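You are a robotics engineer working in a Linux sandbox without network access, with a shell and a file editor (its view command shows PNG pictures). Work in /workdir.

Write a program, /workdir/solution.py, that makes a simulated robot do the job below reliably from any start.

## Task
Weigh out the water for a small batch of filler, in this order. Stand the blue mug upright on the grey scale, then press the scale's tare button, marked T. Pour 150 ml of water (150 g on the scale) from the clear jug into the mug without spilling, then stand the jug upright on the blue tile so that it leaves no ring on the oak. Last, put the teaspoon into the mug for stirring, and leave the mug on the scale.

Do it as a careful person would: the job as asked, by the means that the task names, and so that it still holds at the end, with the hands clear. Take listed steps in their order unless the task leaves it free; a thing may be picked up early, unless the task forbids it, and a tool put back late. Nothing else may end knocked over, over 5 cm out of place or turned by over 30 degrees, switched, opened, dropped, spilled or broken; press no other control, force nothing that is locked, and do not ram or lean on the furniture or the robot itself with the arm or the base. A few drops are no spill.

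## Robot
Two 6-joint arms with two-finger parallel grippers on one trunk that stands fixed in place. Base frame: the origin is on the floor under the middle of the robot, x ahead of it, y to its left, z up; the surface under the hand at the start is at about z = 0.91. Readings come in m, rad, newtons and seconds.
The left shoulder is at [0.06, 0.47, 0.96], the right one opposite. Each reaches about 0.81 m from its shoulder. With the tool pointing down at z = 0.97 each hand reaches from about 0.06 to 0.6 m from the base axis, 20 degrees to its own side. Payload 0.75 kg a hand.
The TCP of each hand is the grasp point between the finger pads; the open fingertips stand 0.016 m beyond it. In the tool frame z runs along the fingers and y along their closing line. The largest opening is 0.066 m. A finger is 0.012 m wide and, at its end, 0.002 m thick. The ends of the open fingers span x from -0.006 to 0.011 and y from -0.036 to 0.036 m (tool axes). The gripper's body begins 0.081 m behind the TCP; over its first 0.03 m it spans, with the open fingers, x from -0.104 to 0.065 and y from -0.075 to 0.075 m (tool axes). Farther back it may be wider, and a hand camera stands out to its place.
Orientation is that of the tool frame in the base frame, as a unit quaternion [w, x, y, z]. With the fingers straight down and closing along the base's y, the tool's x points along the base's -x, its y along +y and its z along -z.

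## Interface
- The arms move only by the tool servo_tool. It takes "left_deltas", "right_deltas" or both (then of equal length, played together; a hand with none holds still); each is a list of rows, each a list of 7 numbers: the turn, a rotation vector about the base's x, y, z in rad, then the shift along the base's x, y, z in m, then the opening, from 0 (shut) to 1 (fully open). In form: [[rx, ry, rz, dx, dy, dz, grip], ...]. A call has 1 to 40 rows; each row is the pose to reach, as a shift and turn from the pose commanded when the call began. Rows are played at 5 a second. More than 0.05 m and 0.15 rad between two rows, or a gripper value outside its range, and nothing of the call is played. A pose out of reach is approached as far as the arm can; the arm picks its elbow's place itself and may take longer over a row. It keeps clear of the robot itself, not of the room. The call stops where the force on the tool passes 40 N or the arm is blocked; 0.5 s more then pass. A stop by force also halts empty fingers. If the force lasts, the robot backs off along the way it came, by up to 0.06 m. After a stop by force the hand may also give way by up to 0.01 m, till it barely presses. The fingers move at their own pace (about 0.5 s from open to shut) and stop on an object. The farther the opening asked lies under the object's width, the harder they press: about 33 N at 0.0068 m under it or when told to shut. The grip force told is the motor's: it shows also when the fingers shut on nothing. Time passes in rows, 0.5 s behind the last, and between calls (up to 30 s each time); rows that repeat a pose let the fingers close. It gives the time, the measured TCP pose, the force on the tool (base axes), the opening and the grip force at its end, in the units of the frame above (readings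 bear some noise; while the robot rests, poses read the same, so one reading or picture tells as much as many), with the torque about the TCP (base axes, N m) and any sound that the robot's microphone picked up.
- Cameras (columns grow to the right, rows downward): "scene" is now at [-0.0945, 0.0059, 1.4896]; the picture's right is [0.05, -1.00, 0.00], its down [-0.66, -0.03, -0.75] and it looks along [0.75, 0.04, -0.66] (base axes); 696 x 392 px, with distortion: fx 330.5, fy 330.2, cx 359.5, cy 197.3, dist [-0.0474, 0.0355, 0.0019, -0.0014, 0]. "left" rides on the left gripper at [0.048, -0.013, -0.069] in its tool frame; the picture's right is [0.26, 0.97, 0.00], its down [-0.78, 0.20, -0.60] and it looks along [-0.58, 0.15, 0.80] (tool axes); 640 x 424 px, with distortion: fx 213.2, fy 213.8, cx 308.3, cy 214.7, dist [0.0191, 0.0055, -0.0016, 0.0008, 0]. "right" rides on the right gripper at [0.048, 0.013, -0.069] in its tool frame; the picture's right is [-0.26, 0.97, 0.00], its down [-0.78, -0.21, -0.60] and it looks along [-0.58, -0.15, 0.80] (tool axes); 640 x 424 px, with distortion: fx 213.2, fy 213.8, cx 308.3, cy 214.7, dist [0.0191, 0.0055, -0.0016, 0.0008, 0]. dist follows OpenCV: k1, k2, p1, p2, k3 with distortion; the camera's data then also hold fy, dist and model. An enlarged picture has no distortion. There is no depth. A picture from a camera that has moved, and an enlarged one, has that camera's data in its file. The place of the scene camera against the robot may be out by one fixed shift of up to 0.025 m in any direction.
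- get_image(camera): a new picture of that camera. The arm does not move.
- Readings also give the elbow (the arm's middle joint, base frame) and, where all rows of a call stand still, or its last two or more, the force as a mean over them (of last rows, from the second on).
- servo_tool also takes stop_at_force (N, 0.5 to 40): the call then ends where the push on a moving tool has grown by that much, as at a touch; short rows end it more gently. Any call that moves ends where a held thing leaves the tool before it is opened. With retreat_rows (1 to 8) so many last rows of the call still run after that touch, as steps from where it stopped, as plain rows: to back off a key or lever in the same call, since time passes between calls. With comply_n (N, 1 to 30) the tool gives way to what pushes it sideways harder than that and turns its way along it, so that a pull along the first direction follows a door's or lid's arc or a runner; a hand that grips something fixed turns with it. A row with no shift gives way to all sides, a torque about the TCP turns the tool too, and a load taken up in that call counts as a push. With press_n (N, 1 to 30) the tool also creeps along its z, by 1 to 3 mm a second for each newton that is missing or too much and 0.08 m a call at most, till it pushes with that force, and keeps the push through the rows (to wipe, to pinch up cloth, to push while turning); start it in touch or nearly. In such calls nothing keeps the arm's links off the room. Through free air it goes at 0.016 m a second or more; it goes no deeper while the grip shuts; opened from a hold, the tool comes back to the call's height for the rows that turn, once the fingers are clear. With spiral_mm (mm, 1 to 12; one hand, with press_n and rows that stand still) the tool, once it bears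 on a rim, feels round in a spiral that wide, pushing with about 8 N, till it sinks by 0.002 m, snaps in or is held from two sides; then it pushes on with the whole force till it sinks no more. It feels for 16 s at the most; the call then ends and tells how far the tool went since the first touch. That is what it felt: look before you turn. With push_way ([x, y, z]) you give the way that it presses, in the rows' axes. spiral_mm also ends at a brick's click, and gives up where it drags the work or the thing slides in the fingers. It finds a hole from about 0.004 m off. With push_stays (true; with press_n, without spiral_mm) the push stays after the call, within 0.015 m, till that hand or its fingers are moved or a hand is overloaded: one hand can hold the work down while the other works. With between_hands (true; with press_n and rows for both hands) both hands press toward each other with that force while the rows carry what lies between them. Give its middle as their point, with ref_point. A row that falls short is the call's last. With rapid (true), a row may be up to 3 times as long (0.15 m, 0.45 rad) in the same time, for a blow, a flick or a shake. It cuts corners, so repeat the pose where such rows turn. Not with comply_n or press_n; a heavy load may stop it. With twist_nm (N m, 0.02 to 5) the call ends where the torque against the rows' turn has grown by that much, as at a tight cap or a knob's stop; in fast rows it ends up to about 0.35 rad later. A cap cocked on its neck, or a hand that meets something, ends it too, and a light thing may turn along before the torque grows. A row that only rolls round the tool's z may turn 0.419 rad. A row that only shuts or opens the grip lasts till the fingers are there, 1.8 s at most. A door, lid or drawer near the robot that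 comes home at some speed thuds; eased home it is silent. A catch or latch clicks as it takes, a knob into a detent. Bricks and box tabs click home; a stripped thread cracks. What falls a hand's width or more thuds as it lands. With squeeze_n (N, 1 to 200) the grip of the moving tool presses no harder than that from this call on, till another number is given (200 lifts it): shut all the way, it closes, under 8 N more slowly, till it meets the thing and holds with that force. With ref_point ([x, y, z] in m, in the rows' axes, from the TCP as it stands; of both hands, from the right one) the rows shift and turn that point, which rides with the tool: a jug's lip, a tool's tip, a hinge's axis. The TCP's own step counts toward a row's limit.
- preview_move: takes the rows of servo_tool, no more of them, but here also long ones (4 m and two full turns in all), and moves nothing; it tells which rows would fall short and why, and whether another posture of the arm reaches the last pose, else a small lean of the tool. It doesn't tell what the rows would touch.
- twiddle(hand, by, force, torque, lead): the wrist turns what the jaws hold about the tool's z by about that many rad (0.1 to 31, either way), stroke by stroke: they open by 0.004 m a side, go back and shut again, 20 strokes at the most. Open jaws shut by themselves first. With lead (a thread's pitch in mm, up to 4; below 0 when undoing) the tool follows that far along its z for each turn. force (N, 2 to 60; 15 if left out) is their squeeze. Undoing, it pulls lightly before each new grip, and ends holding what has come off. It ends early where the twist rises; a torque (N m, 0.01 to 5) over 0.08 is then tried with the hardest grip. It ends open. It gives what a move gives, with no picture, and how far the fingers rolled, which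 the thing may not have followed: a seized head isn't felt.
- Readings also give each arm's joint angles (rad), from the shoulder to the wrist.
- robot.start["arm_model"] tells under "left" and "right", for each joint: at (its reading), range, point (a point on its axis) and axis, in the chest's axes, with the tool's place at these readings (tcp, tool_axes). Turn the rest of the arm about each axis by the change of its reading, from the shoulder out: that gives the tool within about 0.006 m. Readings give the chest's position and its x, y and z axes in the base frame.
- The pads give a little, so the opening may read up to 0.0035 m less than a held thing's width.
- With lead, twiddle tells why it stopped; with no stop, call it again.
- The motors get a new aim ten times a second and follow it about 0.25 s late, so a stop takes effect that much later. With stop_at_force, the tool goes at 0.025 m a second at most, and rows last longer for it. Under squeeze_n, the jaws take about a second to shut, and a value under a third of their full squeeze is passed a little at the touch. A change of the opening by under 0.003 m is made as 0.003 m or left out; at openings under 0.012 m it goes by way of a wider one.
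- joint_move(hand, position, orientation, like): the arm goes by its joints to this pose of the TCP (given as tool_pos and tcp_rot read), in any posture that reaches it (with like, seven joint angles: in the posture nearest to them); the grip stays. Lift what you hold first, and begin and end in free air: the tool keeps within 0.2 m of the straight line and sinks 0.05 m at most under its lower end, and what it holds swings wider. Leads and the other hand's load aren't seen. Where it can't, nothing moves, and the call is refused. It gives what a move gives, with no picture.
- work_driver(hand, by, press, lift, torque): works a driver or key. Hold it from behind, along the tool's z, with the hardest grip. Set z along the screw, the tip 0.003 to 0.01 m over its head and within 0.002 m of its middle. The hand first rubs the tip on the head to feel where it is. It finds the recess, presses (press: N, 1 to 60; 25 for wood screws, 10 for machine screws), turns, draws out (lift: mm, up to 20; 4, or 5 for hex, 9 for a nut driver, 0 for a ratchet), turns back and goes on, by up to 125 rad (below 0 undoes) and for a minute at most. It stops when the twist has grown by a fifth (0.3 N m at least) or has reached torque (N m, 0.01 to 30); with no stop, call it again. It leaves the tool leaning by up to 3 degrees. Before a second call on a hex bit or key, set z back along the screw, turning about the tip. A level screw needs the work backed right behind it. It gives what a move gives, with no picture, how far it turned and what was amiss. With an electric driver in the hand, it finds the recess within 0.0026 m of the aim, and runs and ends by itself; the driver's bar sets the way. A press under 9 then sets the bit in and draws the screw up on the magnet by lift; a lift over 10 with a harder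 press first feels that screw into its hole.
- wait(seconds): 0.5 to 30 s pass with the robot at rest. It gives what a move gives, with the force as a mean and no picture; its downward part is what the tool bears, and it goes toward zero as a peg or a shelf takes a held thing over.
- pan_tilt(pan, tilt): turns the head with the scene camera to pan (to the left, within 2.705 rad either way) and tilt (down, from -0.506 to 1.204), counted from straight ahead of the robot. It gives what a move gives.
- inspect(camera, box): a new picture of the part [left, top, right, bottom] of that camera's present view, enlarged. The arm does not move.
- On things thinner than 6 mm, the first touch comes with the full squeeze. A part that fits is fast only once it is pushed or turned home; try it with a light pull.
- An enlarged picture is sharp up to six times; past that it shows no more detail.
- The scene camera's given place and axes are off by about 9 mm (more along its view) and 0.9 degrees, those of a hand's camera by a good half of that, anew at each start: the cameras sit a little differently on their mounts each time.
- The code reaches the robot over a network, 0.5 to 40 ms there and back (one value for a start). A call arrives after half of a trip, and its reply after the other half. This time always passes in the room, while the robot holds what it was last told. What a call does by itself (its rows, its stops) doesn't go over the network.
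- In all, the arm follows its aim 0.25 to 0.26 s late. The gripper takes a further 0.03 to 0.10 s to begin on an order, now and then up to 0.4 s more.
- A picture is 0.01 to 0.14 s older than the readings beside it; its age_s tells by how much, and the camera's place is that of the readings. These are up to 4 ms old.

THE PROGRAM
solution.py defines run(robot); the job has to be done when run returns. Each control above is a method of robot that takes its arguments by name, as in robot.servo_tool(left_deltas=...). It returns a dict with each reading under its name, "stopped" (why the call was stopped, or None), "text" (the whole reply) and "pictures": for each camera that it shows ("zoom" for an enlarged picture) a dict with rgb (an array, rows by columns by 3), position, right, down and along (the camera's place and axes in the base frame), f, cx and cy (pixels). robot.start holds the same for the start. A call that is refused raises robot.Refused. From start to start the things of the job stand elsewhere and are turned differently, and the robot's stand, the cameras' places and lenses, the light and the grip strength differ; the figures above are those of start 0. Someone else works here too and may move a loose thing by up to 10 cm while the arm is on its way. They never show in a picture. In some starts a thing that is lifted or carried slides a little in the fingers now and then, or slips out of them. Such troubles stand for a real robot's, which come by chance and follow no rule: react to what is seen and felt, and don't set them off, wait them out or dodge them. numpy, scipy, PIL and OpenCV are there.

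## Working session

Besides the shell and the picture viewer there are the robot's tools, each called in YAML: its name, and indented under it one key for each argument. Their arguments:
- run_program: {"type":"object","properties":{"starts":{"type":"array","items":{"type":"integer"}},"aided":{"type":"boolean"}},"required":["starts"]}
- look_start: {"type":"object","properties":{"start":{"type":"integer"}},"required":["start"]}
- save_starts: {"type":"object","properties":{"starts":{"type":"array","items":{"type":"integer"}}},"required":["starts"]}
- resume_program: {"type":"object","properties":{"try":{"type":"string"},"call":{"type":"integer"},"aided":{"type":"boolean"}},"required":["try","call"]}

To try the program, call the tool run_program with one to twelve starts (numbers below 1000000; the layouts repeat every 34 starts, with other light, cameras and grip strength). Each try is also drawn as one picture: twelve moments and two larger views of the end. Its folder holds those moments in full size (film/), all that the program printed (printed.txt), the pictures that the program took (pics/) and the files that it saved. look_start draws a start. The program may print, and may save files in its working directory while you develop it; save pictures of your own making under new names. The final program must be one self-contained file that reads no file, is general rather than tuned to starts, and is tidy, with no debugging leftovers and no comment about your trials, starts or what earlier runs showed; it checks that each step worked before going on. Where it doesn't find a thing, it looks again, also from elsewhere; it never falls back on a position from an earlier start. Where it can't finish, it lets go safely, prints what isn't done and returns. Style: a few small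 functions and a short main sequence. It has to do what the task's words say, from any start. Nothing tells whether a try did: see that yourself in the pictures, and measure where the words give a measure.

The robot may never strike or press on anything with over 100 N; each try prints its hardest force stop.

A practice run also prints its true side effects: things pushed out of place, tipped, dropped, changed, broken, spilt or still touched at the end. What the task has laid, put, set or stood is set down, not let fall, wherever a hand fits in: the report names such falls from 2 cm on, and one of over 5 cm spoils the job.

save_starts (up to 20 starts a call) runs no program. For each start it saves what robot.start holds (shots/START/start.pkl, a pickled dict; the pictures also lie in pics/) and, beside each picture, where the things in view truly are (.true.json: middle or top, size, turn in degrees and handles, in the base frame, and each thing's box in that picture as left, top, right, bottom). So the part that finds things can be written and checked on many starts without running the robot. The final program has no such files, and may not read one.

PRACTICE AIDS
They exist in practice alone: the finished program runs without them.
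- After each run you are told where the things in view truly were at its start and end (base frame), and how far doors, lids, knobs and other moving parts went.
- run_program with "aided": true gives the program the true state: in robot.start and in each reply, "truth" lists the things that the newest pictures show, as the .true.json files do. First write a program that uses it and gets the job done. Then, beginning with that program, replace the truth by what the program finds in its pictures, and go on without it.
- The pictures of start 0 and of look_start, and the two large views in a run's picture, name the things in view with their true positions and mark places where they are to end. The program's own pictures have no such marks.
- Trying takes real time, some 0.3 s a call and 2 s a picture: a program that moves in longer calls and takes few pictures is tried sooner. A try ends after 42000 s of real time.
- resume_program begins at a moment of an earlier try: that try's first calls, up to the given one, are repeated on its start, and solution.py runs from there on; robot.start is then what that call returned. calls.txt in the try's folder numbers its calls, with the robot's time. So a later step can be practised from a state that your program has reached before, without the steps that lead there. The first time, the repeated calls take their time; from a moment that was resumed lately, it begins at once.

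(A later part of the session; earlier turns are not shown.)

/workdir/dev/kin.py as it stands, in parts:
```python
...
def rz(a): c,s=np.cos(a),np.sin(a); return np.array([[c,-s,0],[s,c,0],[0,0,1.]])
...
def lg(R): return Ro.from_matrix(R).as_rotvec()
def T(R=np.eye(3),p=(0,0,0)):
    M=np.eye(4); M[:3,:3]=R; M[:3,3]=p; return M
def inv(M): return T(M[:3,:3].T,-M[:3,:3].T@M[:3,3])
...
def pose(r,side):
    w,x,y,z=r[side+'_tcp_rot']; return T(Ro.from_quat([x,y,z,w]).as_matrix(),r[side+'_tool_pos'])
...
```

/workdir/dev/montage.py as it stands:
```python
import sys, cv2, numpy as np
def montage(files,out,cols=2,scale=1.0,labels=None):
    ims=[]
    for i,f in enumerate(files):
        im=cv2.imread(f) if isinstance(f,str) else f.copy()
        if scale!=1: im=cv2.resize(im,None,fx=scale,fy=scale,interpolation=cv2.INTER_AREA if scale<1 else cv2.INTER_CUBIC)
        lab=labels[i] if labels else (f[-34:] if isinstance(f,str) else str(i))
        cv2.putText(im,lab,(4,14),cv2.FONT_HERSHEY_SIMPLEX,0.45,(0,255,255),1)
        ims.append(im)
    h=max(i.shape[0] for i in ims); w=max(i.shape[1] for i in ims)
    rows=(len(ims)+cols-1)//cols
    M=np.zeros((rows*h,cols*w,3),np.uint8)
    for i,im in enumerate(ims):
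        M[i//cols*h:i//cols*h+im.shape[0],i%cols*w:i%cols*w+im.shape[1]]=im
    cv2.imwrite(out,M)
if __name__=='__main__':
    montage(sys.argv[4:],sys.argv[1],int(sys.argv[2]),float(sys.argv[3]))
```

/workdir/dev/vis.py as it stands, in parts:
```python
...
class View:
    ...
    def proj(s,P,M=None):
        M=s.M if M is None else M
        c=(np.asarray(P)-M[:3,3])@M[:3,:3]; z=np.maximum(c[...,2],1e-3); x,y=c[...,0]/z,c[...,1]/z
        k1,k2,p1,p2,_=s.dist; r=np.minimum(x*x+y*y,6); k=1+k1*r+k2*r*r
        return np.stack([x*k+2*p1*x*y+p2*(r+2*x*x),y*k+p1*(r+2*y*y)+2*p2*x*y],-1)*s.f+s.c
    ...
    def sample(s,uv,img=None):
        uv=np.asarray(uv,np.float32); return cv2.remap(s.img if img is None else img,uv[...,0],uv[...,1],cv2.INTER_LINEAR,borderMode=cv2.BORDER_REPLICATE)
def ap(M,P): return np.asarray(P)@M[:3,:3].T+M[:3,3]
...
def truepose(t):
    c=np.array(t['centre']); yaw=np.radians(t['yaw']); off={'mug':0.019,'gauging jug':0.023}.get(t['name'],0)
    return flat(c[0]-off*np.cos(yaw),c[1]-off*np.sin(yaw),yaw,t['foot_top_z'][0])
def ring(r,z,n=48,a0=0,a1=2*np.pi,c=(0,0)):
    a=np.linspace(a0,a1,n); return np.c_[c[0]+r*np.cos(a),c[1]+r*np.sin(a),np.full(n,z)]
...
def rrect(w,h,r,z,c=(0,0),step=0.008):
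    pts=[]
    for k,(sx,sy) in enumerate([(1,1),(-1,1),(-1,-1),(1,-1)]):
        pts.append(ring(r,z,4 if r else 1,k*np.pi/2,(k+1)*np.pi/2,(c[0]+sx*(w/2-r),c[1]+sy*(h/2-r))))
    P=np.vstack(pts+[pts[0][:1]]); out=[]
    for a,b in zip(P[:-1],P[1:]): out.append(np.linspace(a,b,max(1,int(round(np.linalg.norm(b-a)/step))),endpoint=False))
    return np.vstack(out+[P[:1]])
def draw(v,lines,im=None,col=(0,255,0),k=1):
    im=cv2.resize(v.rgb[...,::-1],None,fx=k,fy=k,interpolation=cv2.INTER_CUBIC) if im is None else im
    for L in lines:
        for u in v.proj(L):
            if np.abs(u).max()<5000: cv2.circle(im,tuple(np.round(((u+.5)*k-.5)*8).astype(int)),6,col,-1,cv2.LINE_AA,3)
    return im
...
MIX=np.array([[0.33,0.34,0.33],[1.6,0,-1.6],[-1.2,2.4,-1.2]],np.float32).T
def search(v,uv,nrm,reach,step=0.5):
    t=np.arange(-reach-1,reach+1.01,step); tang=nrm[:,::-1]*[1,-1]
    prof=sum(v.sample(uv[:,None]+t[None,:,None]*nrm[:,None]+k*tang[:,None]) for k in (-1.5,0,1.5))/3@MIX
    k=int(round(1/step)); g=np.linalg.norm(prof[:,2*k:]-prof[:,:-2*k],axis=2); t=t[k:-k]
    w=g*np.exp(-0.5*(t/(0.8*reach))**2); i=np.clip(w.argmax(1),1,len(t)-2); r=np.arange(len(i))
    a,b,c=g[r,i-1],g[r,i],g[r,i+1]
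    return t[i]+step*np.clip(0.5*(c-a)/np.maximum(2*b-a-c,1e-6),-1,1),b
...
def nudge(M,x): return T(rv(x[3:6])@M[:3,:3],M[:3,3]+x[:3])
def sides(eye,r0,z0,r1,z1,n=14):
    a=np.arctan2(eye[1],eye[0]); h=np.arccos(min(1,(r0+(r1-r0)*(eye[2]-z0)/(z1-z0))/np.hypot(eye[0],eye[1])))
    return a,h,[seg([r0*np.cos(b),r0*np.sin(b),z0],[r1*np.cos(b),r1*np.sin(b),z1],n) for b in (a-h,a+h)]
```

View /workdir/dev/m1.png

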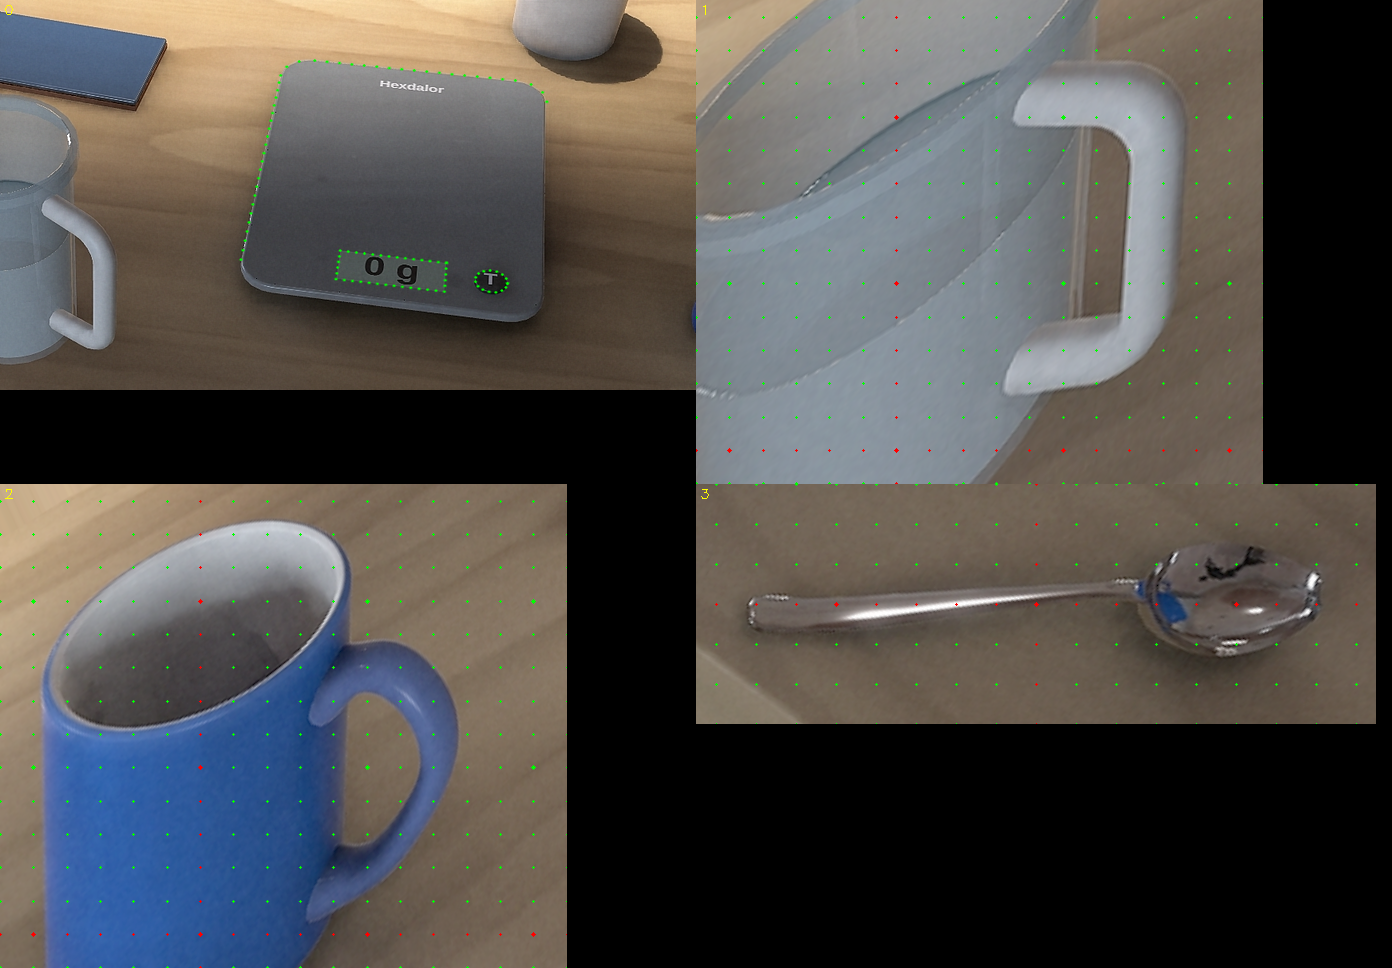

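```bash
cd /workdir; cat > dev/models.py <<'E'
from vis import *
def curve(P): P=np.asarray(P,float); return np.c_[P,np.gradient(P,axis=0)]
def plate(outline,eye,low):
    E=curve(outline)[:-1]; facing=(eye[0]-E[:,0])*E[:,4]-(eye[1]-E[:,1])*E[:,3]>0
    E[facing,2]=low; return E
SC_OUT=rrect(0.17,0.22,0.02,0.0175,step=0.009)
SC_IN=np.vstack([curve(rrect(0.06,0.024,0,0.018,(0,-0.085),0.004))[:-1],curve(ring(0.009,0.0195,13,c=(0.055,-0.086)))[:-1]])
TI_OUT=rrect(0.15,0.075,0,0.008,step=0.008)
def scale_edges(eye): return np.vstack([plate(SC_OUT,eye,0.011),SC_IN])
def tile_edges(eye): return plate(TI_OUT,eye,0.005)
def mug_edges(eye):
    a,h,S=sides(eye,0.039,0.008,0.039,0.09,12)
    return np.vstack([curve(l) for l in S+[ring(0.0372,0.095,16,a-1.3,a+1.3),ring(0.038,0.0945,18,a+1.6,a+4.68),ring(0.038,0.002,14,a-h+.2,a+h-.2)]])
def jug_edges(eye):
    a,h,S=sides(eye,0.0335,0.006,0.0365,0.105,14)
    return np.vstack([curve(l) for l in S+[ring(0.0385,0.119,18,a+1.6,a+4.68),ring(0.033,0.001,14,a-h+.2,a+h-.2)]])
EDGES={'batch scale':scale_edges,'navy wall tile':tile_edges,'mug':mug_edges,'gauging jug':jug_edges}
def world(O,E): return np.c_[ap(O,E[:,:3]),E[:,3:6]@O[:3,:3].T]
def trace(v,E,M=None):
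    M=v.M if M is None else M
    uv=v.proj(E[:,:3],M); tg=v.proj(E[:,:3]+0.01*E[:,3:],M)-uv; tg/=np.linalg.norm(tg,axis=1)[:,None]+1e-12
    h,w=v.rgb.shape[:2]; ok=(uv>3).all(1)&(uv<[w-4,h-4]).all(1)&((E[:,:3]-M[:3,3])@M[:3,2]>0.02)
    return np.clip(uv,-50,2000),tg[:,::-1]*[1,-1],ok
def coarse(v,E,span=30,step=1.5,rolls=np.radians(np.arange(-6,7,2))):
    im=cv2.GaussianBlur(v.img,(0,0),1.0)@MIX; gx,gy=cv2.Sobel(im,-1,1,0)/8,cv2.Sobel(im,-1,0,1)/8
    if getattr(v,'mask',None) is not None: gx[v.mask>0]=0; gy[v.mask>0]=0
    a=np.arange(-span,span+.1,step)/v.f[0]; best=(-1,None)
    S=np.stack(np.meshgrid(a,a),-1).reshape(-1,2)
    Rs=Ro.from_rotvec(np.c_[S,np.zeros(len(S))]).as_matrix()
    for roll in rolls:
        M=v.M@T(rz(roll)); uv,n,ok=trace(v,E,M); C=ap(inv(M),E[ok,:3]); n=n[ok]
        U=v.proj(np.einsum('nj,sjk->snk',C,Rs),np.eye(4))
        g=np.linalg.norm(v.sample(U,gx)*n[:,:1]+v.sample(U,gy)*n[:,1:],axis=2)
        t=np.linalg.norm(v.sample(U,gx)*n[:,1:]-v.sample(U,gy)*n[:,:1],axis=2)
        sc=((g-t)/(g+t+0.05)).mean(1); k=sc.argmax()
        if sc[k]>best[0]: best=(sc[k],M@T(Rs[k]))
    return best
def efit(views,model,x0,sig,reaches,start=None):
    x0=np.array(x0,float); x=x0.copy() if start is None else np.array(start,float)
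    for reach in reaches:
        obs=[]
        for i,v in enumerate(views):
            M,E=model(x,i); uv,nrm,ok=trace(v,E,M)
            if getattr(v,'mask',None) is not None: ok&=v.sample(uv[:,None],v.mask)[:,0]==0
            d,g=search(v,uv,nrm,reach); obs.append((uv+d[:,None]*nrm,nrm,ok*np.minimum(g/0.12,1)))
        def res(x):
            out=[]
            for i,v in enumerate(views):
                M,E=model(x,i); u,n,w=obs[i]; out.append(((v.proj(E[:,:3],M)-u)*n).sum(1)*w)
            return np.concatenate(out)
        sc=max(0.4,reach/5)
        r=res(x); J=np.stack([(res(x+1e-4*sig*np.eye(len(x))[k])-r)/1e-4 for k in range(len(x))],1); J[np.abs(J).max(1)>3000]=0
        for it in range(4):
            r=res(x); w=1/(1+(r/sc)**2)/sc**2; H=J.T@(w[:,None]*J)+np.eye(len(x))
            x=x+sig*np.linalg.solve(H,-J.T@(w*r)-(x-x0)/sig)
    r=res(x); w=np.concatenate([o[2] for o in obs]); return x,((np.abs(r)<0.7)&(w>0.5)).sum(),(w>0).sum(),np.linalg.inv(H)*np.outer(sig,sig)
E
cat > dev/t3.py <<'E'
import sys; sys.path.insert(0,'dev')
from models import *
import pickle
from montage import montage
np.set_printoptions(precision=1,suppress=True,linewidth=170)
for run in sys.argv[1:]:
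    D=pickle.load(open(run+'/log.pkl','rb')); P={k:truepose(t) for k,t in D['truth'].items() if k in EDGES}
    masks={s:cv2.dilate((np.percentile([l['pic']['rgb'].max(2) for l in D['log'] if l['side']==s],65,axis=0)<62).astype(np.uint8),np.ones((7,7),np.uint8)) for s in('left','right')}
    ims=[]; out=[]
    for l in D['log']:
        v=View(l['pic']); v.mask=masks[l['side']]; M0=v.M.copy()
        edges=lambda M:np.vstack([world(O,EDGES[k](ap(inv(O),M[:3,3]))) for k,O in P.items()])
        s,M1=coarse(v,edges(v.M))
        def model(x,i): M=nudge(M1,x); return M,edges(M)
        x,n,m,C=efit([v],model,np.zeros(6),np.r_[[0.015]*3,[0.06]*3],[7,7,5,5,4,3,2,2])
        v.M=nudge(M1,x); true=v.M@inv(M0)@l['at']
        out.append(dict(side=l['side'],q=l['q'],at=l['at'],cmd=l['cmd'],cam=M0,true=v.M,n=n,m=m,C=C,force=l['force']))
        print(l['side'][0],'%.2f'%s,n,m,'dp',1000*(true[:3,3]-l['at'][:3,3]),'dR world',np.degrees(lg(true[:3,:3]@l['at'][:3,:3].T)),'tool',np.degrees(lg(l['at'][:3,:3].T@true[:3,:3])),'sd',1000*np.sqrt(np.diag(C))[:3])
        ims.append(draw(v,[edges(v.M)[:,:3]])[:300])
    pickle.dump(out,open(run+'/fit.pkl','wb'))
    montage(ims[1::5],'dev/m1.png',2)
E
time python3 dev/t3.py runs/005_start7 runs/005_start3
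```

```text
r 0.41 161 260 dp [-5.3  8.9 -6.5] dR world [-0.8  3.4 -3.6] tool [-0.7  1.7  4.7] sd [0.4 0.2 0.5]
r 0.34 147 207 dp [ 2.5  6.9 -2.6] dR world [ 0.2  2.9 -3.9] tool [0.4 2.6 4.1] sd [0.5 0.3 0.7]
r 0.34 179 297 dp [  9.4   7.  -13.6] dR world [-1.6  3.4 -2.6] tool [ 2.5 -0.3  3.8] sd [0.5 0.4 0.4]
r 0.27 116 161 dp [ 2.7  7.  -7.7] dR world [-0.1  1.5 -5.3] tool [0.7 2.5 4.8] sd [0.5 0.3 0.5]
r 0.42 125 213 dp [  1.9   1.3 -14.7] dR world [ 0.8  3.  -3.4] tool [-1.8 -0.2  4.3] sd [0.5 0.2 0.4]
r 0.24 113 226 dp [ 1.1  5.8 -3.4] dR world [-0.5  1.8 -5. ] tool [2.  2.  4.6] sd [0.4 0.4 0.3]
r 0.40 165 258 dp [  5.7  -0.2 -11. ] dR world [ 1.4  3.1 -3.3] tool [-2.  -0.3  4.3] sd [0.3 0.2 0.4]
r 0.44 178 276 dp [ -2.1   7.1 -15.7] dR world [ 1.1  3.7 -1.7] tool [-1.1 -1.   4. ] sd [0.2 0.1 0.5]
r 0.31 155 269 dp [10.2  8.5 -9.9] dR world [-1.2  1.9 -4.8] tool [2.5 1.2 4.5] sd [0.3 0.5 0.3]
r 0.37 144 197 dp [ 14.7  -6.4 -11.8] dR world [ 0.7  1.9 -4.2] tool [ 0.9 -1.7  4.3] sd [0.5 0.7 0.4]
r 0.32 113 204 dp [10.8  7.5 -7.7] dR world [ 0.8  1.1 -5.3] tool [2.1 1.7 4.8] sd [0.4 0.5 0.5]
r 0.38 212 316 dp [  7.2   8.9 -11.6] dR world [-1.4  4.3 -1.5] tool [2.3 0.4 4.1] sd [0.5 0.4 0.4]
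r 0.28 182 271 dp [18.5 -8.6 -7.9] dR world [ 1.8  1.5 -3.6] tool [-0.  -1.6  3.9] sd [0.3 0.4 0.4]
r 0.29 185 237 dp [11.5  0.9 -9.5] dR world [-0.6  1.6 -4.2] tool [ 2.2 -1.3  3.7] sd [0.3 0.4 0.4]
l 0.49 159 266 dp [ -5.5   0.1 -10.1] dR world [-2.1 -1.2 -1.6] tool [-2.6 -1.2 -0.1] sd [0.4 0.3 0.4]
l 0.48 103 135 dp [-8.8  1.5  0.7] dR world [-1.9 -2.5  1.4] tool [ 1.8 -3.   0.3] sd [0.3 0.3 0.4]
l 0.40 187 248 dp [-15.2  -8.4  -1.5] dR world [-1.6 -0.5 -1.9] tool [2.1 1.3 0.3] sd [0.4 0.5 0.5]
l 0.38 128 225 dp [-7.4 -2.6 -5. ] dR world [-2.7 -1.8 -1.3] tool [ 3.4 -0.6  0.6] sd [0.4 0.4 0.6]
l 0.44 176 260 dp [-8.  -4.6 10.5] dR world [-1.2 -3.   1.2] tool [3.1 1.2 0.7] sd [0.8 0.4 0.4]
l 0.50 184 256 dp [-10.5  -7.    2.6] dR world [-2.3 -2.6  0.9] tool [ 3.2 -1.7  0.1] sd [0.3 0.3 0.4]
l 0.43 161 234 dp [-8.5  1.2  4.4] dR world [-1.5 -2.5  0.1] tool [-2.6  1.  -0.4] sd [0.5 0.3 0.4]
l 0.47 140 242 dp [-1.8  5.3 -7.6] dR world [-2.9 -2.2  0.2] tool [-3.7  0.   0.2] sd [0.5 0.2 0.3]
l 0.44 148 228 dp [-3.1 -8.2  9.3] dR world [-2.  -2.   0.2] tool [2.3 1.5 0.4] sd [0.8 0.6 0.4]
l 0.44 152 287 dp [-8.6 -0.6 -0.7] dR world [-2.1 -2.4  1.4] tool [ 1.4 -3.2  0.5] sd [0.2 0.2 0.2]
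l 0.35 135 198 dp [-2.5 -6.5  9.2] dR world [-2.5 -1.7  0.2] tool [1.8 2.4 0.2] sd [0.7 0.8 0.4]
l 0.21 113 160 dp [-15.1  -7.7  -0.5] dR world [-1.4 -0.2 -1.8] tool [ 1.8  1.4 -0. ] sd [0.3 0.7 0.5]
l 0.46 194 287 dp [-16.3  -7.4  -5.8] dR world [-1.8 -1.2 -1.1] tool [ 1.4 -2.  -0.3] sd [0.2 0.2 0.2]
l 0.44 166 240 dp [-9.3 -7.7  3.6] dR world [-2.  -1.8 -1.4] tool [ 1.1  2.8 -0. ] sd [0.5 0.8 0.4]
r 0.41 162 289 dp [ 2.8  3.  -9.2] dR world [-2.  -3.  -0.1] tool [ 2.2  1.9 -2.2] sd [0.2 0.2 0.4]
r 0.38 149 229 dp [-0.2  0.9  5.2] dR world [-1.4 -2.9  0.7] tool [ 1.8 -0.5 -2.7] sd [0.5 0.3 0.5]
r 0.48 184 293 dp [-2.2  2.7 -9.1] dR world [-2.3 -2.9  0.2] tool [ 0.8 -2.4 -2.7] sd [0.5 0.5 0.5]
r 0.42 147 209 dp [ 2.8 -0.4  1.4] dR world [-1.4 -2.8 -0.6] tool [ 3.1  0.1 -0.7] sd [0.4 0.3 0.6]
r 0.44 149 263 dp [ 0.4  6.7 -0.7] dR world [-0.5 -3.   0.8] tool [ 1.3  1.8 -2.3] sd [0.3 0.2 0.3]
r 0.39 156 267 dp [ 2.9  4.5 -1.5] dR world [-1.8 -3.2  0.4] tool [ 2.7 -1.1 -2.3] sd [0.3 0.2 0.3]
r 0.39 188 281 dp [-2.8 10.3  4.1] dR world [-0.4 -2.7  1.5] tool [ 1.6  1.2 -2.3] sd [0.2 0.2 0.3]
r 0.41 169 303 dp [-1.2  5.8 -6.9] dR world [-1.8 -2.9  0.5] tool [-0.   1.6 -3. ] sd [0.3 0.1 0.3]
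r 0.48 175 309 dp [ 1.7  4.9 -3.9] dR world [-1.6 -3.4 -0.5] tool [ 2.6 -2.2 -1.5] sd [0.3 0.4 0.3]
r 0.58 168 206 dp [-1.7  3.9 -3.2] dR world [-0.7 -2.7  0.7] tool [-2.2 -0.6 -1.8] sd [0.5 0.8 0.4]
r 0.48 154 220 dp [0.8 4.3 4.1] dR world [-0.6 -3.  -0.1] tool [ 2.3 -1.6 -1.2] sd [0.4 0.5 0.5]
r 0.41 186 273 dp [ -3.1   2.5 -10.8] dR world [-2.9 -1.8 -0.3] tool [ 1.9 -2.2 -1.8] sd [0.5 0.4 0.7]
r 0.52 196 285 dp [-3.9  9.3 -1. ] dR world [-0.5 -2.6  1.3] tool [-2.   0.7 -2. ] sd [0.3 0.5 0.4]
r 0.45 166 225 dp [-6.2  5.4 -1.5] dR world [-1.4 -3.3  0. ] tool [-0.4 -2.9 -2.1] sd [0.3 0.6 0.5]
l 0.50 178 286 dp [  8.8   9.6 -18.5] dR world [-0.1  1.4 -0.1] tool [ 1.  -0.9 -0.4] sd [0.3 0.3 0.4]
l 0.50 97 132 dp [ -3.8   0.9 -10. ] dR world [-2.1 -1.  -1.7] tool [2.6 0.3 1.1] sd [0.3 0.2 0.6]
l 0.46 147 216 dp [  8.    8.4 -14.9] dR world [ 0.9  0.9 -0.1] tool [-1.1  0.3  0.5] sd [0.3 0.6 0.4]
l 0.44 156 245 dp [  4.5   3.  -11.6] dR world [ 0.3  1.2 -0.9] tool [-0.3  1.5  0.2] sd [0.3 0.5 0.6]
l 0.53 204 272 dp [-3.6 -6.  -2.7] dR world [ 0.3 -0.2 -0.4] tool [-0.1 -0.   0.6] sd [0.5 0.5 0.3]
l 0.49 169 250 dp [-7.6  0.1 -7.5] dR world [-1.2 -0.1 -1.1] tool [1.  0.9 1. ] sd [0.3 0.4 0.4]
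l 0.52 166 252 dp [ 2.5  3.5 -5.1] dR world [ 0.4  2.1 -0.5] tool [ 1.6 -1.4  0.4] sd [0.5 0.3 0.4]
l 0.51 139 206 dp [  3.    8.8 -13.4] dR world [-1.7  1.2 -2.1] tool [-0.3 -2.7  1.1] sd [0.5 0.3 0.6]
l 0.41 186 262 dp [-2.1 -0.  -3.7] dR world [-1.4  0.1 -1.6] tool [1.7 0.8 0.9] sd [0.2 0.1 0.2]
l 0.38 139 196 dp [ 8.   6.  -9.1] dR world [1.1 1.1 1.1] tool [-1.9 -0.3 -0.1] sd [0.2 0.4 0.3]
l 0.37 119 220 dp [ 2.9 -2.6 -7.7] dR world [1.3 0.6 0.3] tool [ 0.1 -1.4  0.2] sd [0.2 0.3 0.2]
l 0.38 159 205 dp [ 5.7  2.7 -7.6] dR world [ 0.   1.8 -0.2] tool [ 0.5 -1.6 -0.6] sd [0.6 0.7 0.6]
l 0.38 169 254 dp [  3.5   1.5 -10.9] dR world [-0.6  0.7 -1.4] tool [ 1.6 -0.6  0.2] sd [0.3 0.2 0.2]
l 0.49 140 255 dp [ 11.8  11.7 -13.5] dR world [0.1 1.2 0.8] tool [ 1.3 -0.2 -0.6] sd [0.3 0.2 0.3]
real	0m35.173s
user	0m36.517s
sys	0m1.437s
```

View /workdir/dev/m1.png

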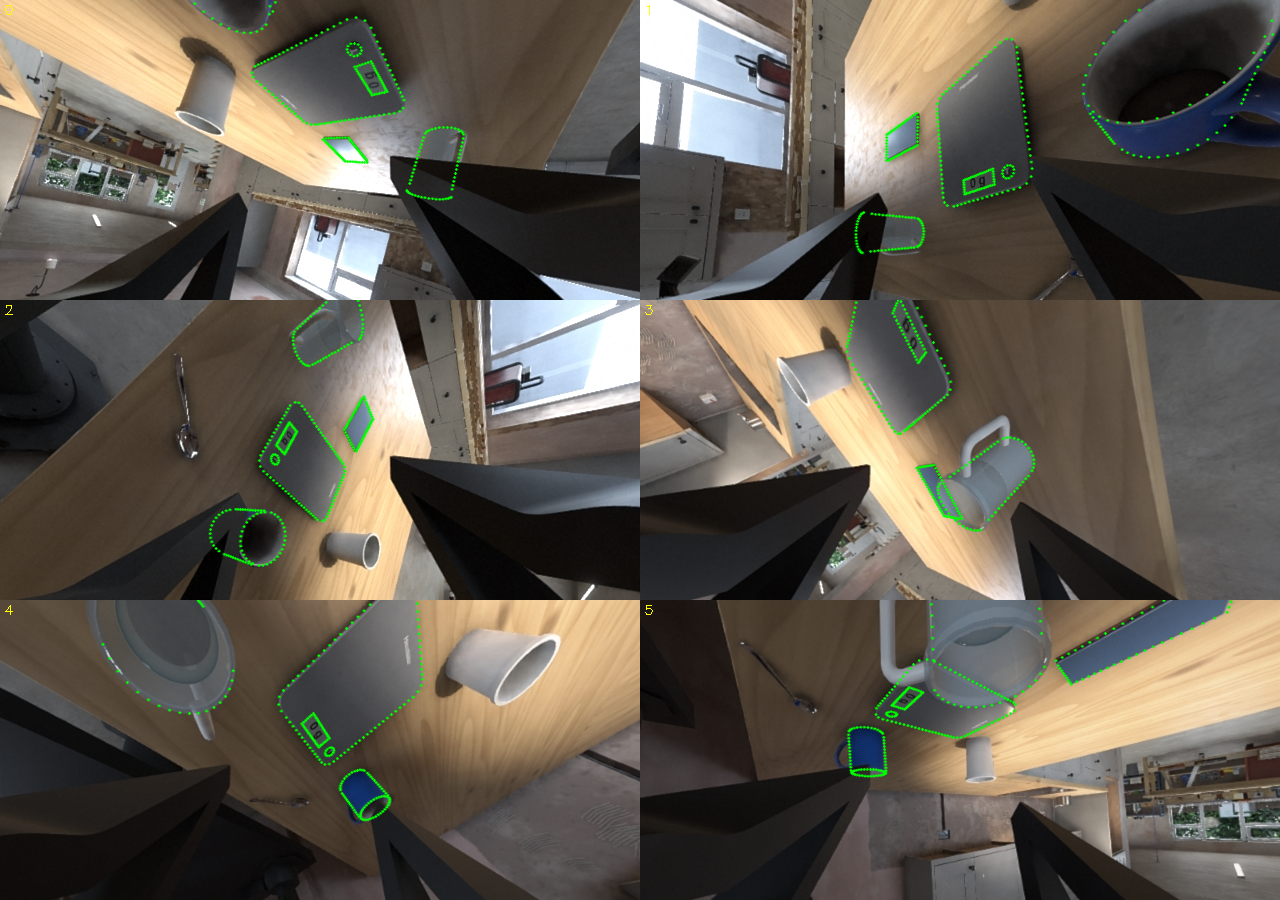

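```bash
cd /workdir; cat > dev/t4.py <<'E'
import sys; sys.path.insert(0,'dev')
from models import *
import pickle
np.set_printoptions(precision=1,suppress=True,linewidth=190)
def frames(side,q):
    A=rz(q[0]); e=SH[side]+L1*(A@ry(q[1]+KINK))[:,2]; B=A@ry(q[1]+q[2]); w=e+L2*B[:,2]; C=B@rz(q[3]); R=C@ry(q[4])@rz(q[5])
    return np.array([UP,A[:,1],A[:,1],B[:,2],C[:,1],R[:,2]]),np.array([SH[side],SH[side],e,w,w,w]),R
def torque(side,q):
    ax,pt,R=frames(side,q)
    ms=[(0.8,(pt[1]+pt[2])/2+0.0,1),(0.7,(pt[2]+pt[3])/2,2),(0.65,pt[3]+R@[-0.012,0,0.085],5)]
    return np.array([sum(ax[j]@np.cross(c-pt[j],[0,0,-9.81*m]) for m,c,k in ms if k>=j) for j in range(6)])
for run in sys.argv[1:]:
  F=pickle.load(open(run+'/fit.pkl','rb'))
  for side in ('right','left'):
    S=[f for f in F if f['side']==side]
    for name,use in (('off+he',[0,1]),('off+he+sag',[0,1,2]),('off+he+play',[0,1,3]),('off+he+base',[0,1,4]),('off+he+sag+play',[0,1,2,3]),('all',[0,1,2,3,4])):
        sig=np.array([[0.05]*6,[0.005]*3+[0.01]*3,[0.0,0.005,0.005,0.03,0.03,0.1],[0,0,0,0.02,0.02,0.02],[0.01]*6])
        for k in range(5):
            if k not in use: sig[k]=0
        def err(z):
            x=z.reshape(5,6)*sig; out=[]
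            for f in S:
                tq=torque(side,f['q']); X=inv(f['at'])@f['cam']
                M=fk(side,f['q']+x[0]+x[2]*tq+x[3]*np.tanh(tq/0.02))@inv(fk(side,f['q']))@f['at']@X@T(rv(x[1,3:]),x[1,:3])
                M=T(rv(x[4,3:]),SH[side]+x[4,:3])@T(p=-SH[side])@M
                out.append(np.r_[f['true'][:3,3]-M[:3,3],lg(f['true'][:3,:3]@M[:3,:3].T)])
            return np.array(out)
        W=np.r_[[1/0.0015]*3,[1/0.005]*3]
        r=least_squares(lambda z:np.r_[(err(z)*W).ravel(),z],np.zeros(30)); e=err(r.x); x=r.x.reshape(5,6)*sig
        print(run[-6:],side,name.ljust(16),'rms',1000*np.sqrt((e[:,:3]**2).mean(0)),np.round(np.degrees(np.sqrt((e[:,3:]**2).mean(0)))*10),'off',np.degrees(x[0]),'he',1000*x[1,:3],np.degrees(x[1,3:]), *([] if 2 not in use else ['sag',np.degrees(x[2,1:])]),*([] if 3 not in use else ['play',np.degrees(x[3,3:])]),*([] if 4 not in use else ['base',1000*x[4]]))
E
python3 dev/t4.py runs/005_start7 runs/005_start3
```

```text
start7 right off+he           rms [2.4 1.9 3.2] [2. 4. 3.] off [ 0.   0.6 -0.7 -1.2  1.9  4.7] he [ 6.3 -1.8 11.5] [-0.1 -0.4 -0.2]
start7 right off+he+sag       rms [2.4 2.  3.1] [2. 3. 2.] off [ 0.1  0.3  0.3 -1.3  1.3  4.8] he [ 6.5 -2.1 12.2] [-0.1 -0.4 -0.1] sag [ 0.1 -0.3  0.6  2.4 -6.2]
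start7 right off+he+play      rms [2.4 1.9 3.1] [3. 3. 3.] off [ 0.   0.6 -0.7 -1.3  1.7  4.7] he [ 6.3 -2.  11.7] [-0.1 -0.4 -0.2] play [ 0.1  0.3 -0.4]
start7 right off+he+base      rms [2.3 1.5 3. ] [2. 4. 3.] off [-0.1 -0.  -0.  -0.7  1.7  4.8] he [ 6.  -1.2 10.3] [-0.1 -0.4 -0.1] base [  3.    0.8   0.9 -10.7  -4.   -0.1]
start7 right off+he+sag+play  rms [2.3 2.  3. ] [2. 3. 2.] off [ 0.1  0.3  0.2 -1.3  1.1  4.8] he [ 6.5 -2.1 12.2] [-0.1 -0.4 -0.1] sag [ 0.1 -0.3  0.1  2.4  0.8] play [ 0.1  0.2 -0.4]
start7 right all              rms [2.2 1.6 2.9] [2. 2. 2.] off [-0.  -0.   1.  -0.9  1.   4.9] he [ 6.2 -1.9 11.7] [-0.1 -0.3 -0.1] sag [ 0.  -0.3  0.5  1.9  0.8] play [ 0.1  0.2 -0.4] base [ 3.4  0.7  1.6 -6.7 -6.8 -0. ]
start7 left off+he           rms [4.1 4.2 4.1] [5. 6. 8.] off [-0.7 -2.4  3.2  0.  -3.5 -0.4] he [-1.3 -5.4 -1.9] [-0.1 -0.2 -0.2]
start7 left off+he+sag       rms [3.8 3.7 4. ] [6. 6. 7.] off [-0.7 -1.3  3.6  0.1 -2.9 -0.6] he [-1.3 -5.1 -2.3] [-0.1 -0.2 -0.2] sag [ -0.2  -0.1   0.2  -2.6 -10.6]
start7 left off+he+play      rms [4.  4.  3.9] [5. 6. 8.] off [-0.7 -2.4  3.2 -0.  -3.1 -0.5] he [-1.3 -5.2 -2.3] [-0.1 -0.2 -0.2] play [-0.  -0.5 -0.6]
start7 left off+he+base      rms [3.  2.3 3.3] [4. 3. 4.] off [ 0.3 -1.6  1.6 -0.3 -2.4  0.5] he [-1.8 -0.5 -8.6] [-0.  -0.1 -0. ] base [ -3.6  -8.6 -16.3  -9.1  -6.7   0.2]
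start7 left off+he+sag+play  rms [3.7 3.6 3.9] [6. 6. 7.] off [-0.7 -1.3  3.6  0.1 -2.6 -0.7] he [-1.5 -4.8 -2.5] [-0.2 -0.3 -0.2] sag [-0.2 -0.1  1.7 -2.5  4.7] play [-0.4 -0.4 -0.8]
start7 left all              rms [2.7 2.3 3. ] [4. 3. 3.] off [ 0.1 -0.9  1.8 -0.1 -1.9  0.2] he [-1.9  0.1 -9.9] [-0.1 -0.1 -0.1] sag [-0.2 -0.2  0.2 -1.8  0.7] play [-0.3 -0.3 -0.3] base [ -4.5  -6.3 -15.8  -1.5   2.7   0.1]
start3 right off+he           rms [2.1 2.1 2.8] [3. 6. 4.] off [ 1.4 -0.5  0.7 -3.1 -1.3  0.4] he [-1.6 -3.5  3.7] [-0.2 -0.5 -0.3]
start3 right off+he+sag       rms [1.9 2.  2.5] [3. 4. 4.] off [ 1.5 -1.6  0.9 -3.3 -1.6  0.6] he [-1.4 -3.9  4.7] [-0.2 -0.4 -0.3] sag [ 0.2 -0.1  0.7  1.5 -5.7]
start3 right off+he+play      rms [2.1 2.1 2.7] [3. 5. 4.] off [ 1.4 -0.5  0.7 -3.2 -1.   0.4] he [-1.6 -3.6  3.9] [-0.2 -0.5 -0.3] play [ 0.1 -0.2 -0.3]
start3 right off+he+base      rms [1.5 1.8 2.3] [3. 3. 2.] off [ 0.4  0.5 -0.8 -2.6 -0.7 -0.5] he [-2.  -1.9  3. ] [-0.2 -0.5 -0.3] base [-7.7  3.  -4.9  1.5 -2.9  0.3]
start3 right off+he+sag+play  rms [1.9 2.  2.5] [3. 4. 4.] off [ 1.5 -1.6  0.9 -3.3 -1.4  0.5] he [-1.4 -3.9  4.7] [-0.2 -0.5 -0.3] sag [ 0.2 -0.   0.2  1.5 -0.4] play [ 0.1 -0.2 -0.3]
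start3 right all              rms [1.5 1.7 2.2] [2. 3. 2.] off [ 0.5  0.3 -0.4 -2.7 -0.9 -0.4] he [-1.8 -2.8  4.7] [-0.2 -0.4 -0.3] sag [ 0.1 -0.   1.   1.3 -0.1] play [ 0.  -0.1 -0.2] base [-6.5  3.3 -4.3  8.  -9.1  0.4]
start3 left off+he           rms [2.5 3.6 3.9] [6. 4. 5.] off [ 1.  -1.2  1.2 -1.8  0.7  1.7] he [ 2.4 -9.5  9.1] [-0.2 -0.3 -0.2]
start3 left off+he+sag       rms [2.5 3.4 3.8] [5. 4. 4.] off [ 1.  -1.2  1.7 -1.9  0.4  1.7] he [ 2.5 -9.4  9. ] [-0.2 -0.3 -0.2] sag [-0.  -0.2  0.2  1.4 -9.1]
start3 left off+he+play      rms [2.5 3.4 3.8] [5. 4. 5.] off [ 1.  -1.1  1.2 -1.9  0.6  1.7] he [ 2.4 -9.4  8.7] [-0.2 -0.3 -0.2] play [ 0.   0.1 -0.4]
start3 left off+he+base      rms [2.2 2.9 3.6] [6. 4. 4.] off [ 0.5 -1.2  0.5 -1.4  1.5  1.4] he [ 2.1 -5.9  3.1] [-0.3 -0.4 -0.2] base [  5.8  -1.8 -10.8  -5.9   1.7   0.3]
start3 left off+he+sag+play  rms [2.4 3.4 3.8] [5. 4. 5.] off [ 1.  -1.2  1.7 -1.9  0.3  1.7] he [ 2.5 -9.4  9. ] [-0.2 -0.3 -0.2] sag [-0.  -0.2  0.3  1.4 -3.7] play [-0.   0.  -0.3]
start3 left all              rms [2.1 2.9 3.4] [5. 4. 4.] off [ 0.4 -0.9  1.3 -1.4  1.1  1.4] he [ 2.1 -6.1  3.5] [-0.3 -0.3 -0.2] sag [-0.1 -0.2  0.7  0.2 -2.2] play [-0.2  0.2 -0.2] base [ 5.5 -1.2 -9.7 -6.1  1.6  0.3]
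```

```bash
cd /workdir; cat > dev/t5.py <<'E'
import sys; sys.path.insert(0,'dev')
from models import *
import pickle
from montage import montage
np.set_printoptions(precision=1,suppress=True,linewidth=190)
ims=[]
for s in range(20):
    d=pickle.load(open(f'shots/{s}/start.pkl','rb'))
    for side in ('left','right'):
        v=View(d['pictures'][side]); X=inv(pose(d,side))@v.M
        if s<8: print(s,side,1000*X[:3,3],np.round(X[:3,2]*100,1),v.f,v.c,v.rgb.shape,d[side+'_grip_width'])
        if side=='right' and s<12:
            v.M=X
            x,y=np.meshgrid(np.arange(-.55,.65,.0025),np.arange(-.45,.25,.0025))
            im=v.sample(v.proj(np.stack([x,y,1+0*x],-1),np.eye(4)),v.rgb)
            im=np.ascontiguousarray((255*(im[...,::-1]/255.)**0.6).astype(np.uint8))
            for p in [(a,b,0.016) for a in(-0.006,0.011) for b in(-0.036,0.036)]:
                c=ap(inv(X),p); cv2.circle(im,(int((c[0]/c[2]+.55)/.0025),int((c[1]/c[2]+.45)/.0025)),2,(0,0,255),-1)
            ims.append(im)
montage(ims,'dev/m1.png',3)
E
python3 dev/t5.py
```

```text
0 left [ 48.2 -12.8 -69.1] [-57.7  15.3  80.2] [213.2 213.8] [308.3 214.7] (424, 640, 3) 0.066
0 right [ 47.9  12.3 -70. ] [-57.6 -15.2  80.3] [213.2 213.8] [308.3 214.7] (424, 640, 3) 0.066
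1 left [ 47.8 -12.3 -69.4] [-57.8  15.1  80.2] [213.2 213.8] [308.3 214.7] (424, 640, 3) 0.066
1 right [ 48.5  12.9 -69.8] [-57.8 -15.2  80.2] [213.2 213.8] [308.3 214.7] (424, 640, 3) 0.066
2 left [ 48.3 -12.1 -69.1] [-57.8  15.2  80.2] [213.2 213.8] [308.3 214.7] (424, 640, 3) 0.066
2 right [ 48.4  12.5 -70.2] [-57.7 -15.3  80.2] [213.2 213.8] [308.3 214.7] (424, 640, 3) 0.066
3 left [ 48.1 -12.  -69.2] [-57.4  15.5  80.4] [213.2 213.8] [308.3 214.7] (424, 640, 3) 0.0661
3 right [ 48.6  12.5 -70.8] [-57.6 -15.1  80.3] [213.2 213.8] [308.3 214.7] (424, 640, 3) 0.0661
4 left [ 48.4 -12.9 -69.3] [-57.7  15.2  80.2] [213.2 213.8] [308.3 214.7] (424, 640, 3) 0.066
4 right [ 47.8  11.9 -70.3] [-57.6 -15.2  80.3] [213.2 213.8] [308.3 214.7] (424, 640, 3) 0.066
5 left [ 47.1 -12.6 -69. ] [-57.8  15.1  80.2] [213.2 213.8] [308.3 214.7] (424, 640, 3) 0.066
5 right [ 47.7  13.  -70.2] [-57.7 -15.4  80.2] [213.2 213.8] [308.3 214.7] (424, 640, 3) 0.066
6 left [ 48.2 -12.2 -69.2] [-58.   15.3  80. ] [213.2 213.8] [308.3 214.7] (424, 640, 3) 0.0659
6 right [ 48.5  12.8 -69.9] [-57.9 -15.4  80. ] [213.2 213.8] [308.3 214.7] (424, 640, 3) 0.0659
7 left [ 48.4 -12.2 -68.9] [-57.6  15.3  80.3] [213.2 213.8] [308.3 214.7] (424, 640, 3) 0.066
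7 right [ 48.1  12.4 -70.1] [-57.6 -15.2  80.3] [213.2 213.8] [308.3 214.7] (424, 640, 3) 0.066
```

View /workdir/dev/m1.png

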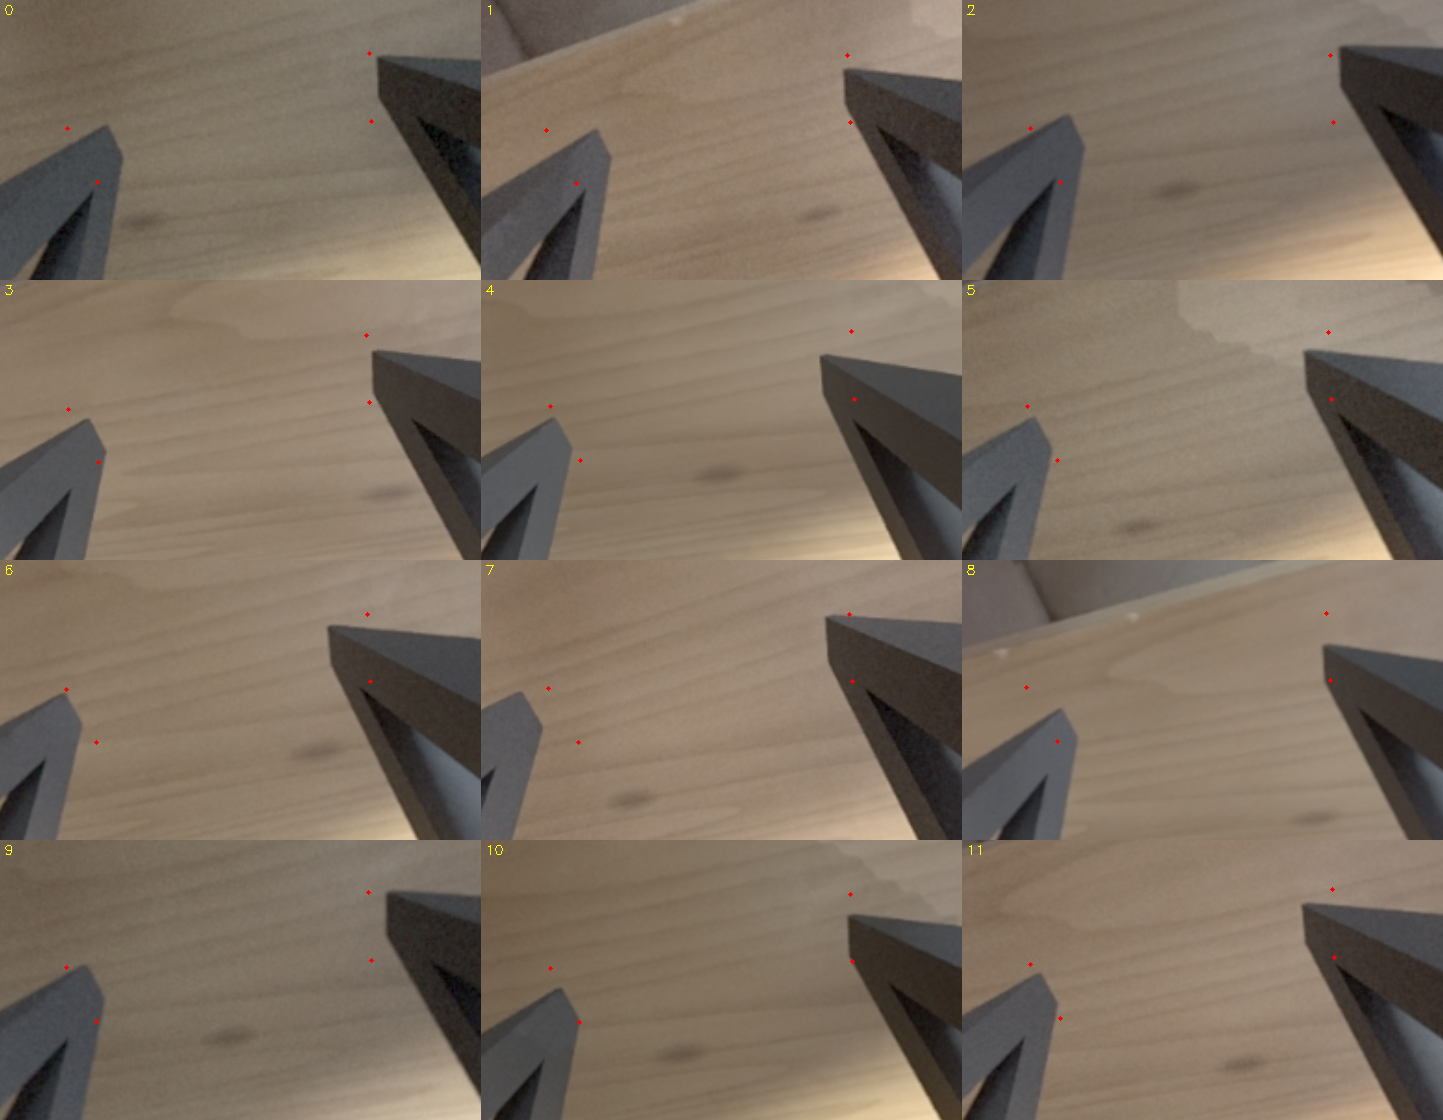

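```bash
cd /workdir; cat > dev/t6.py <<'E'
import sys; sys.path.insert(0,'dev')
from models import *
import pickle
from montage import montage
ims=[]
for s,side in ((3,'right'),(10,'right'),(9,'left')):
    d=pickle.load(open(f'shots/{s}/start.pkl','rb'))
    v=View(d['pictures'][side]); v.M=inv(pose(d,side))@v.M
    for y in (-0.033,0.033):
        res=0.0002
        x,z=np.meshgrid(np.arange(-.05,.04,res),np.arange(.03,-.06,-res))
        im=v.sample(v.proj(np.stack([x,y+0*x,z],-1)),v.rgb)
        im=np.ascontiguousarray((255*(im[...,::-1]/255.)**0.45).astype(np.uint8))
        for a in range(-5,5):
            for b in range(-6,4): cv2.circle(im,(int((a*0.01+.05)/res),int((.03-b*0.01)/res)),1,(0,0,255) if a*b==0 else (0,255,0),-1)
        ims.append(im)
montage(ims[::2]+ims[1::2],'dev/m1.png',3)
E
python3 dev/t6.py
```

```text
(no output)
```

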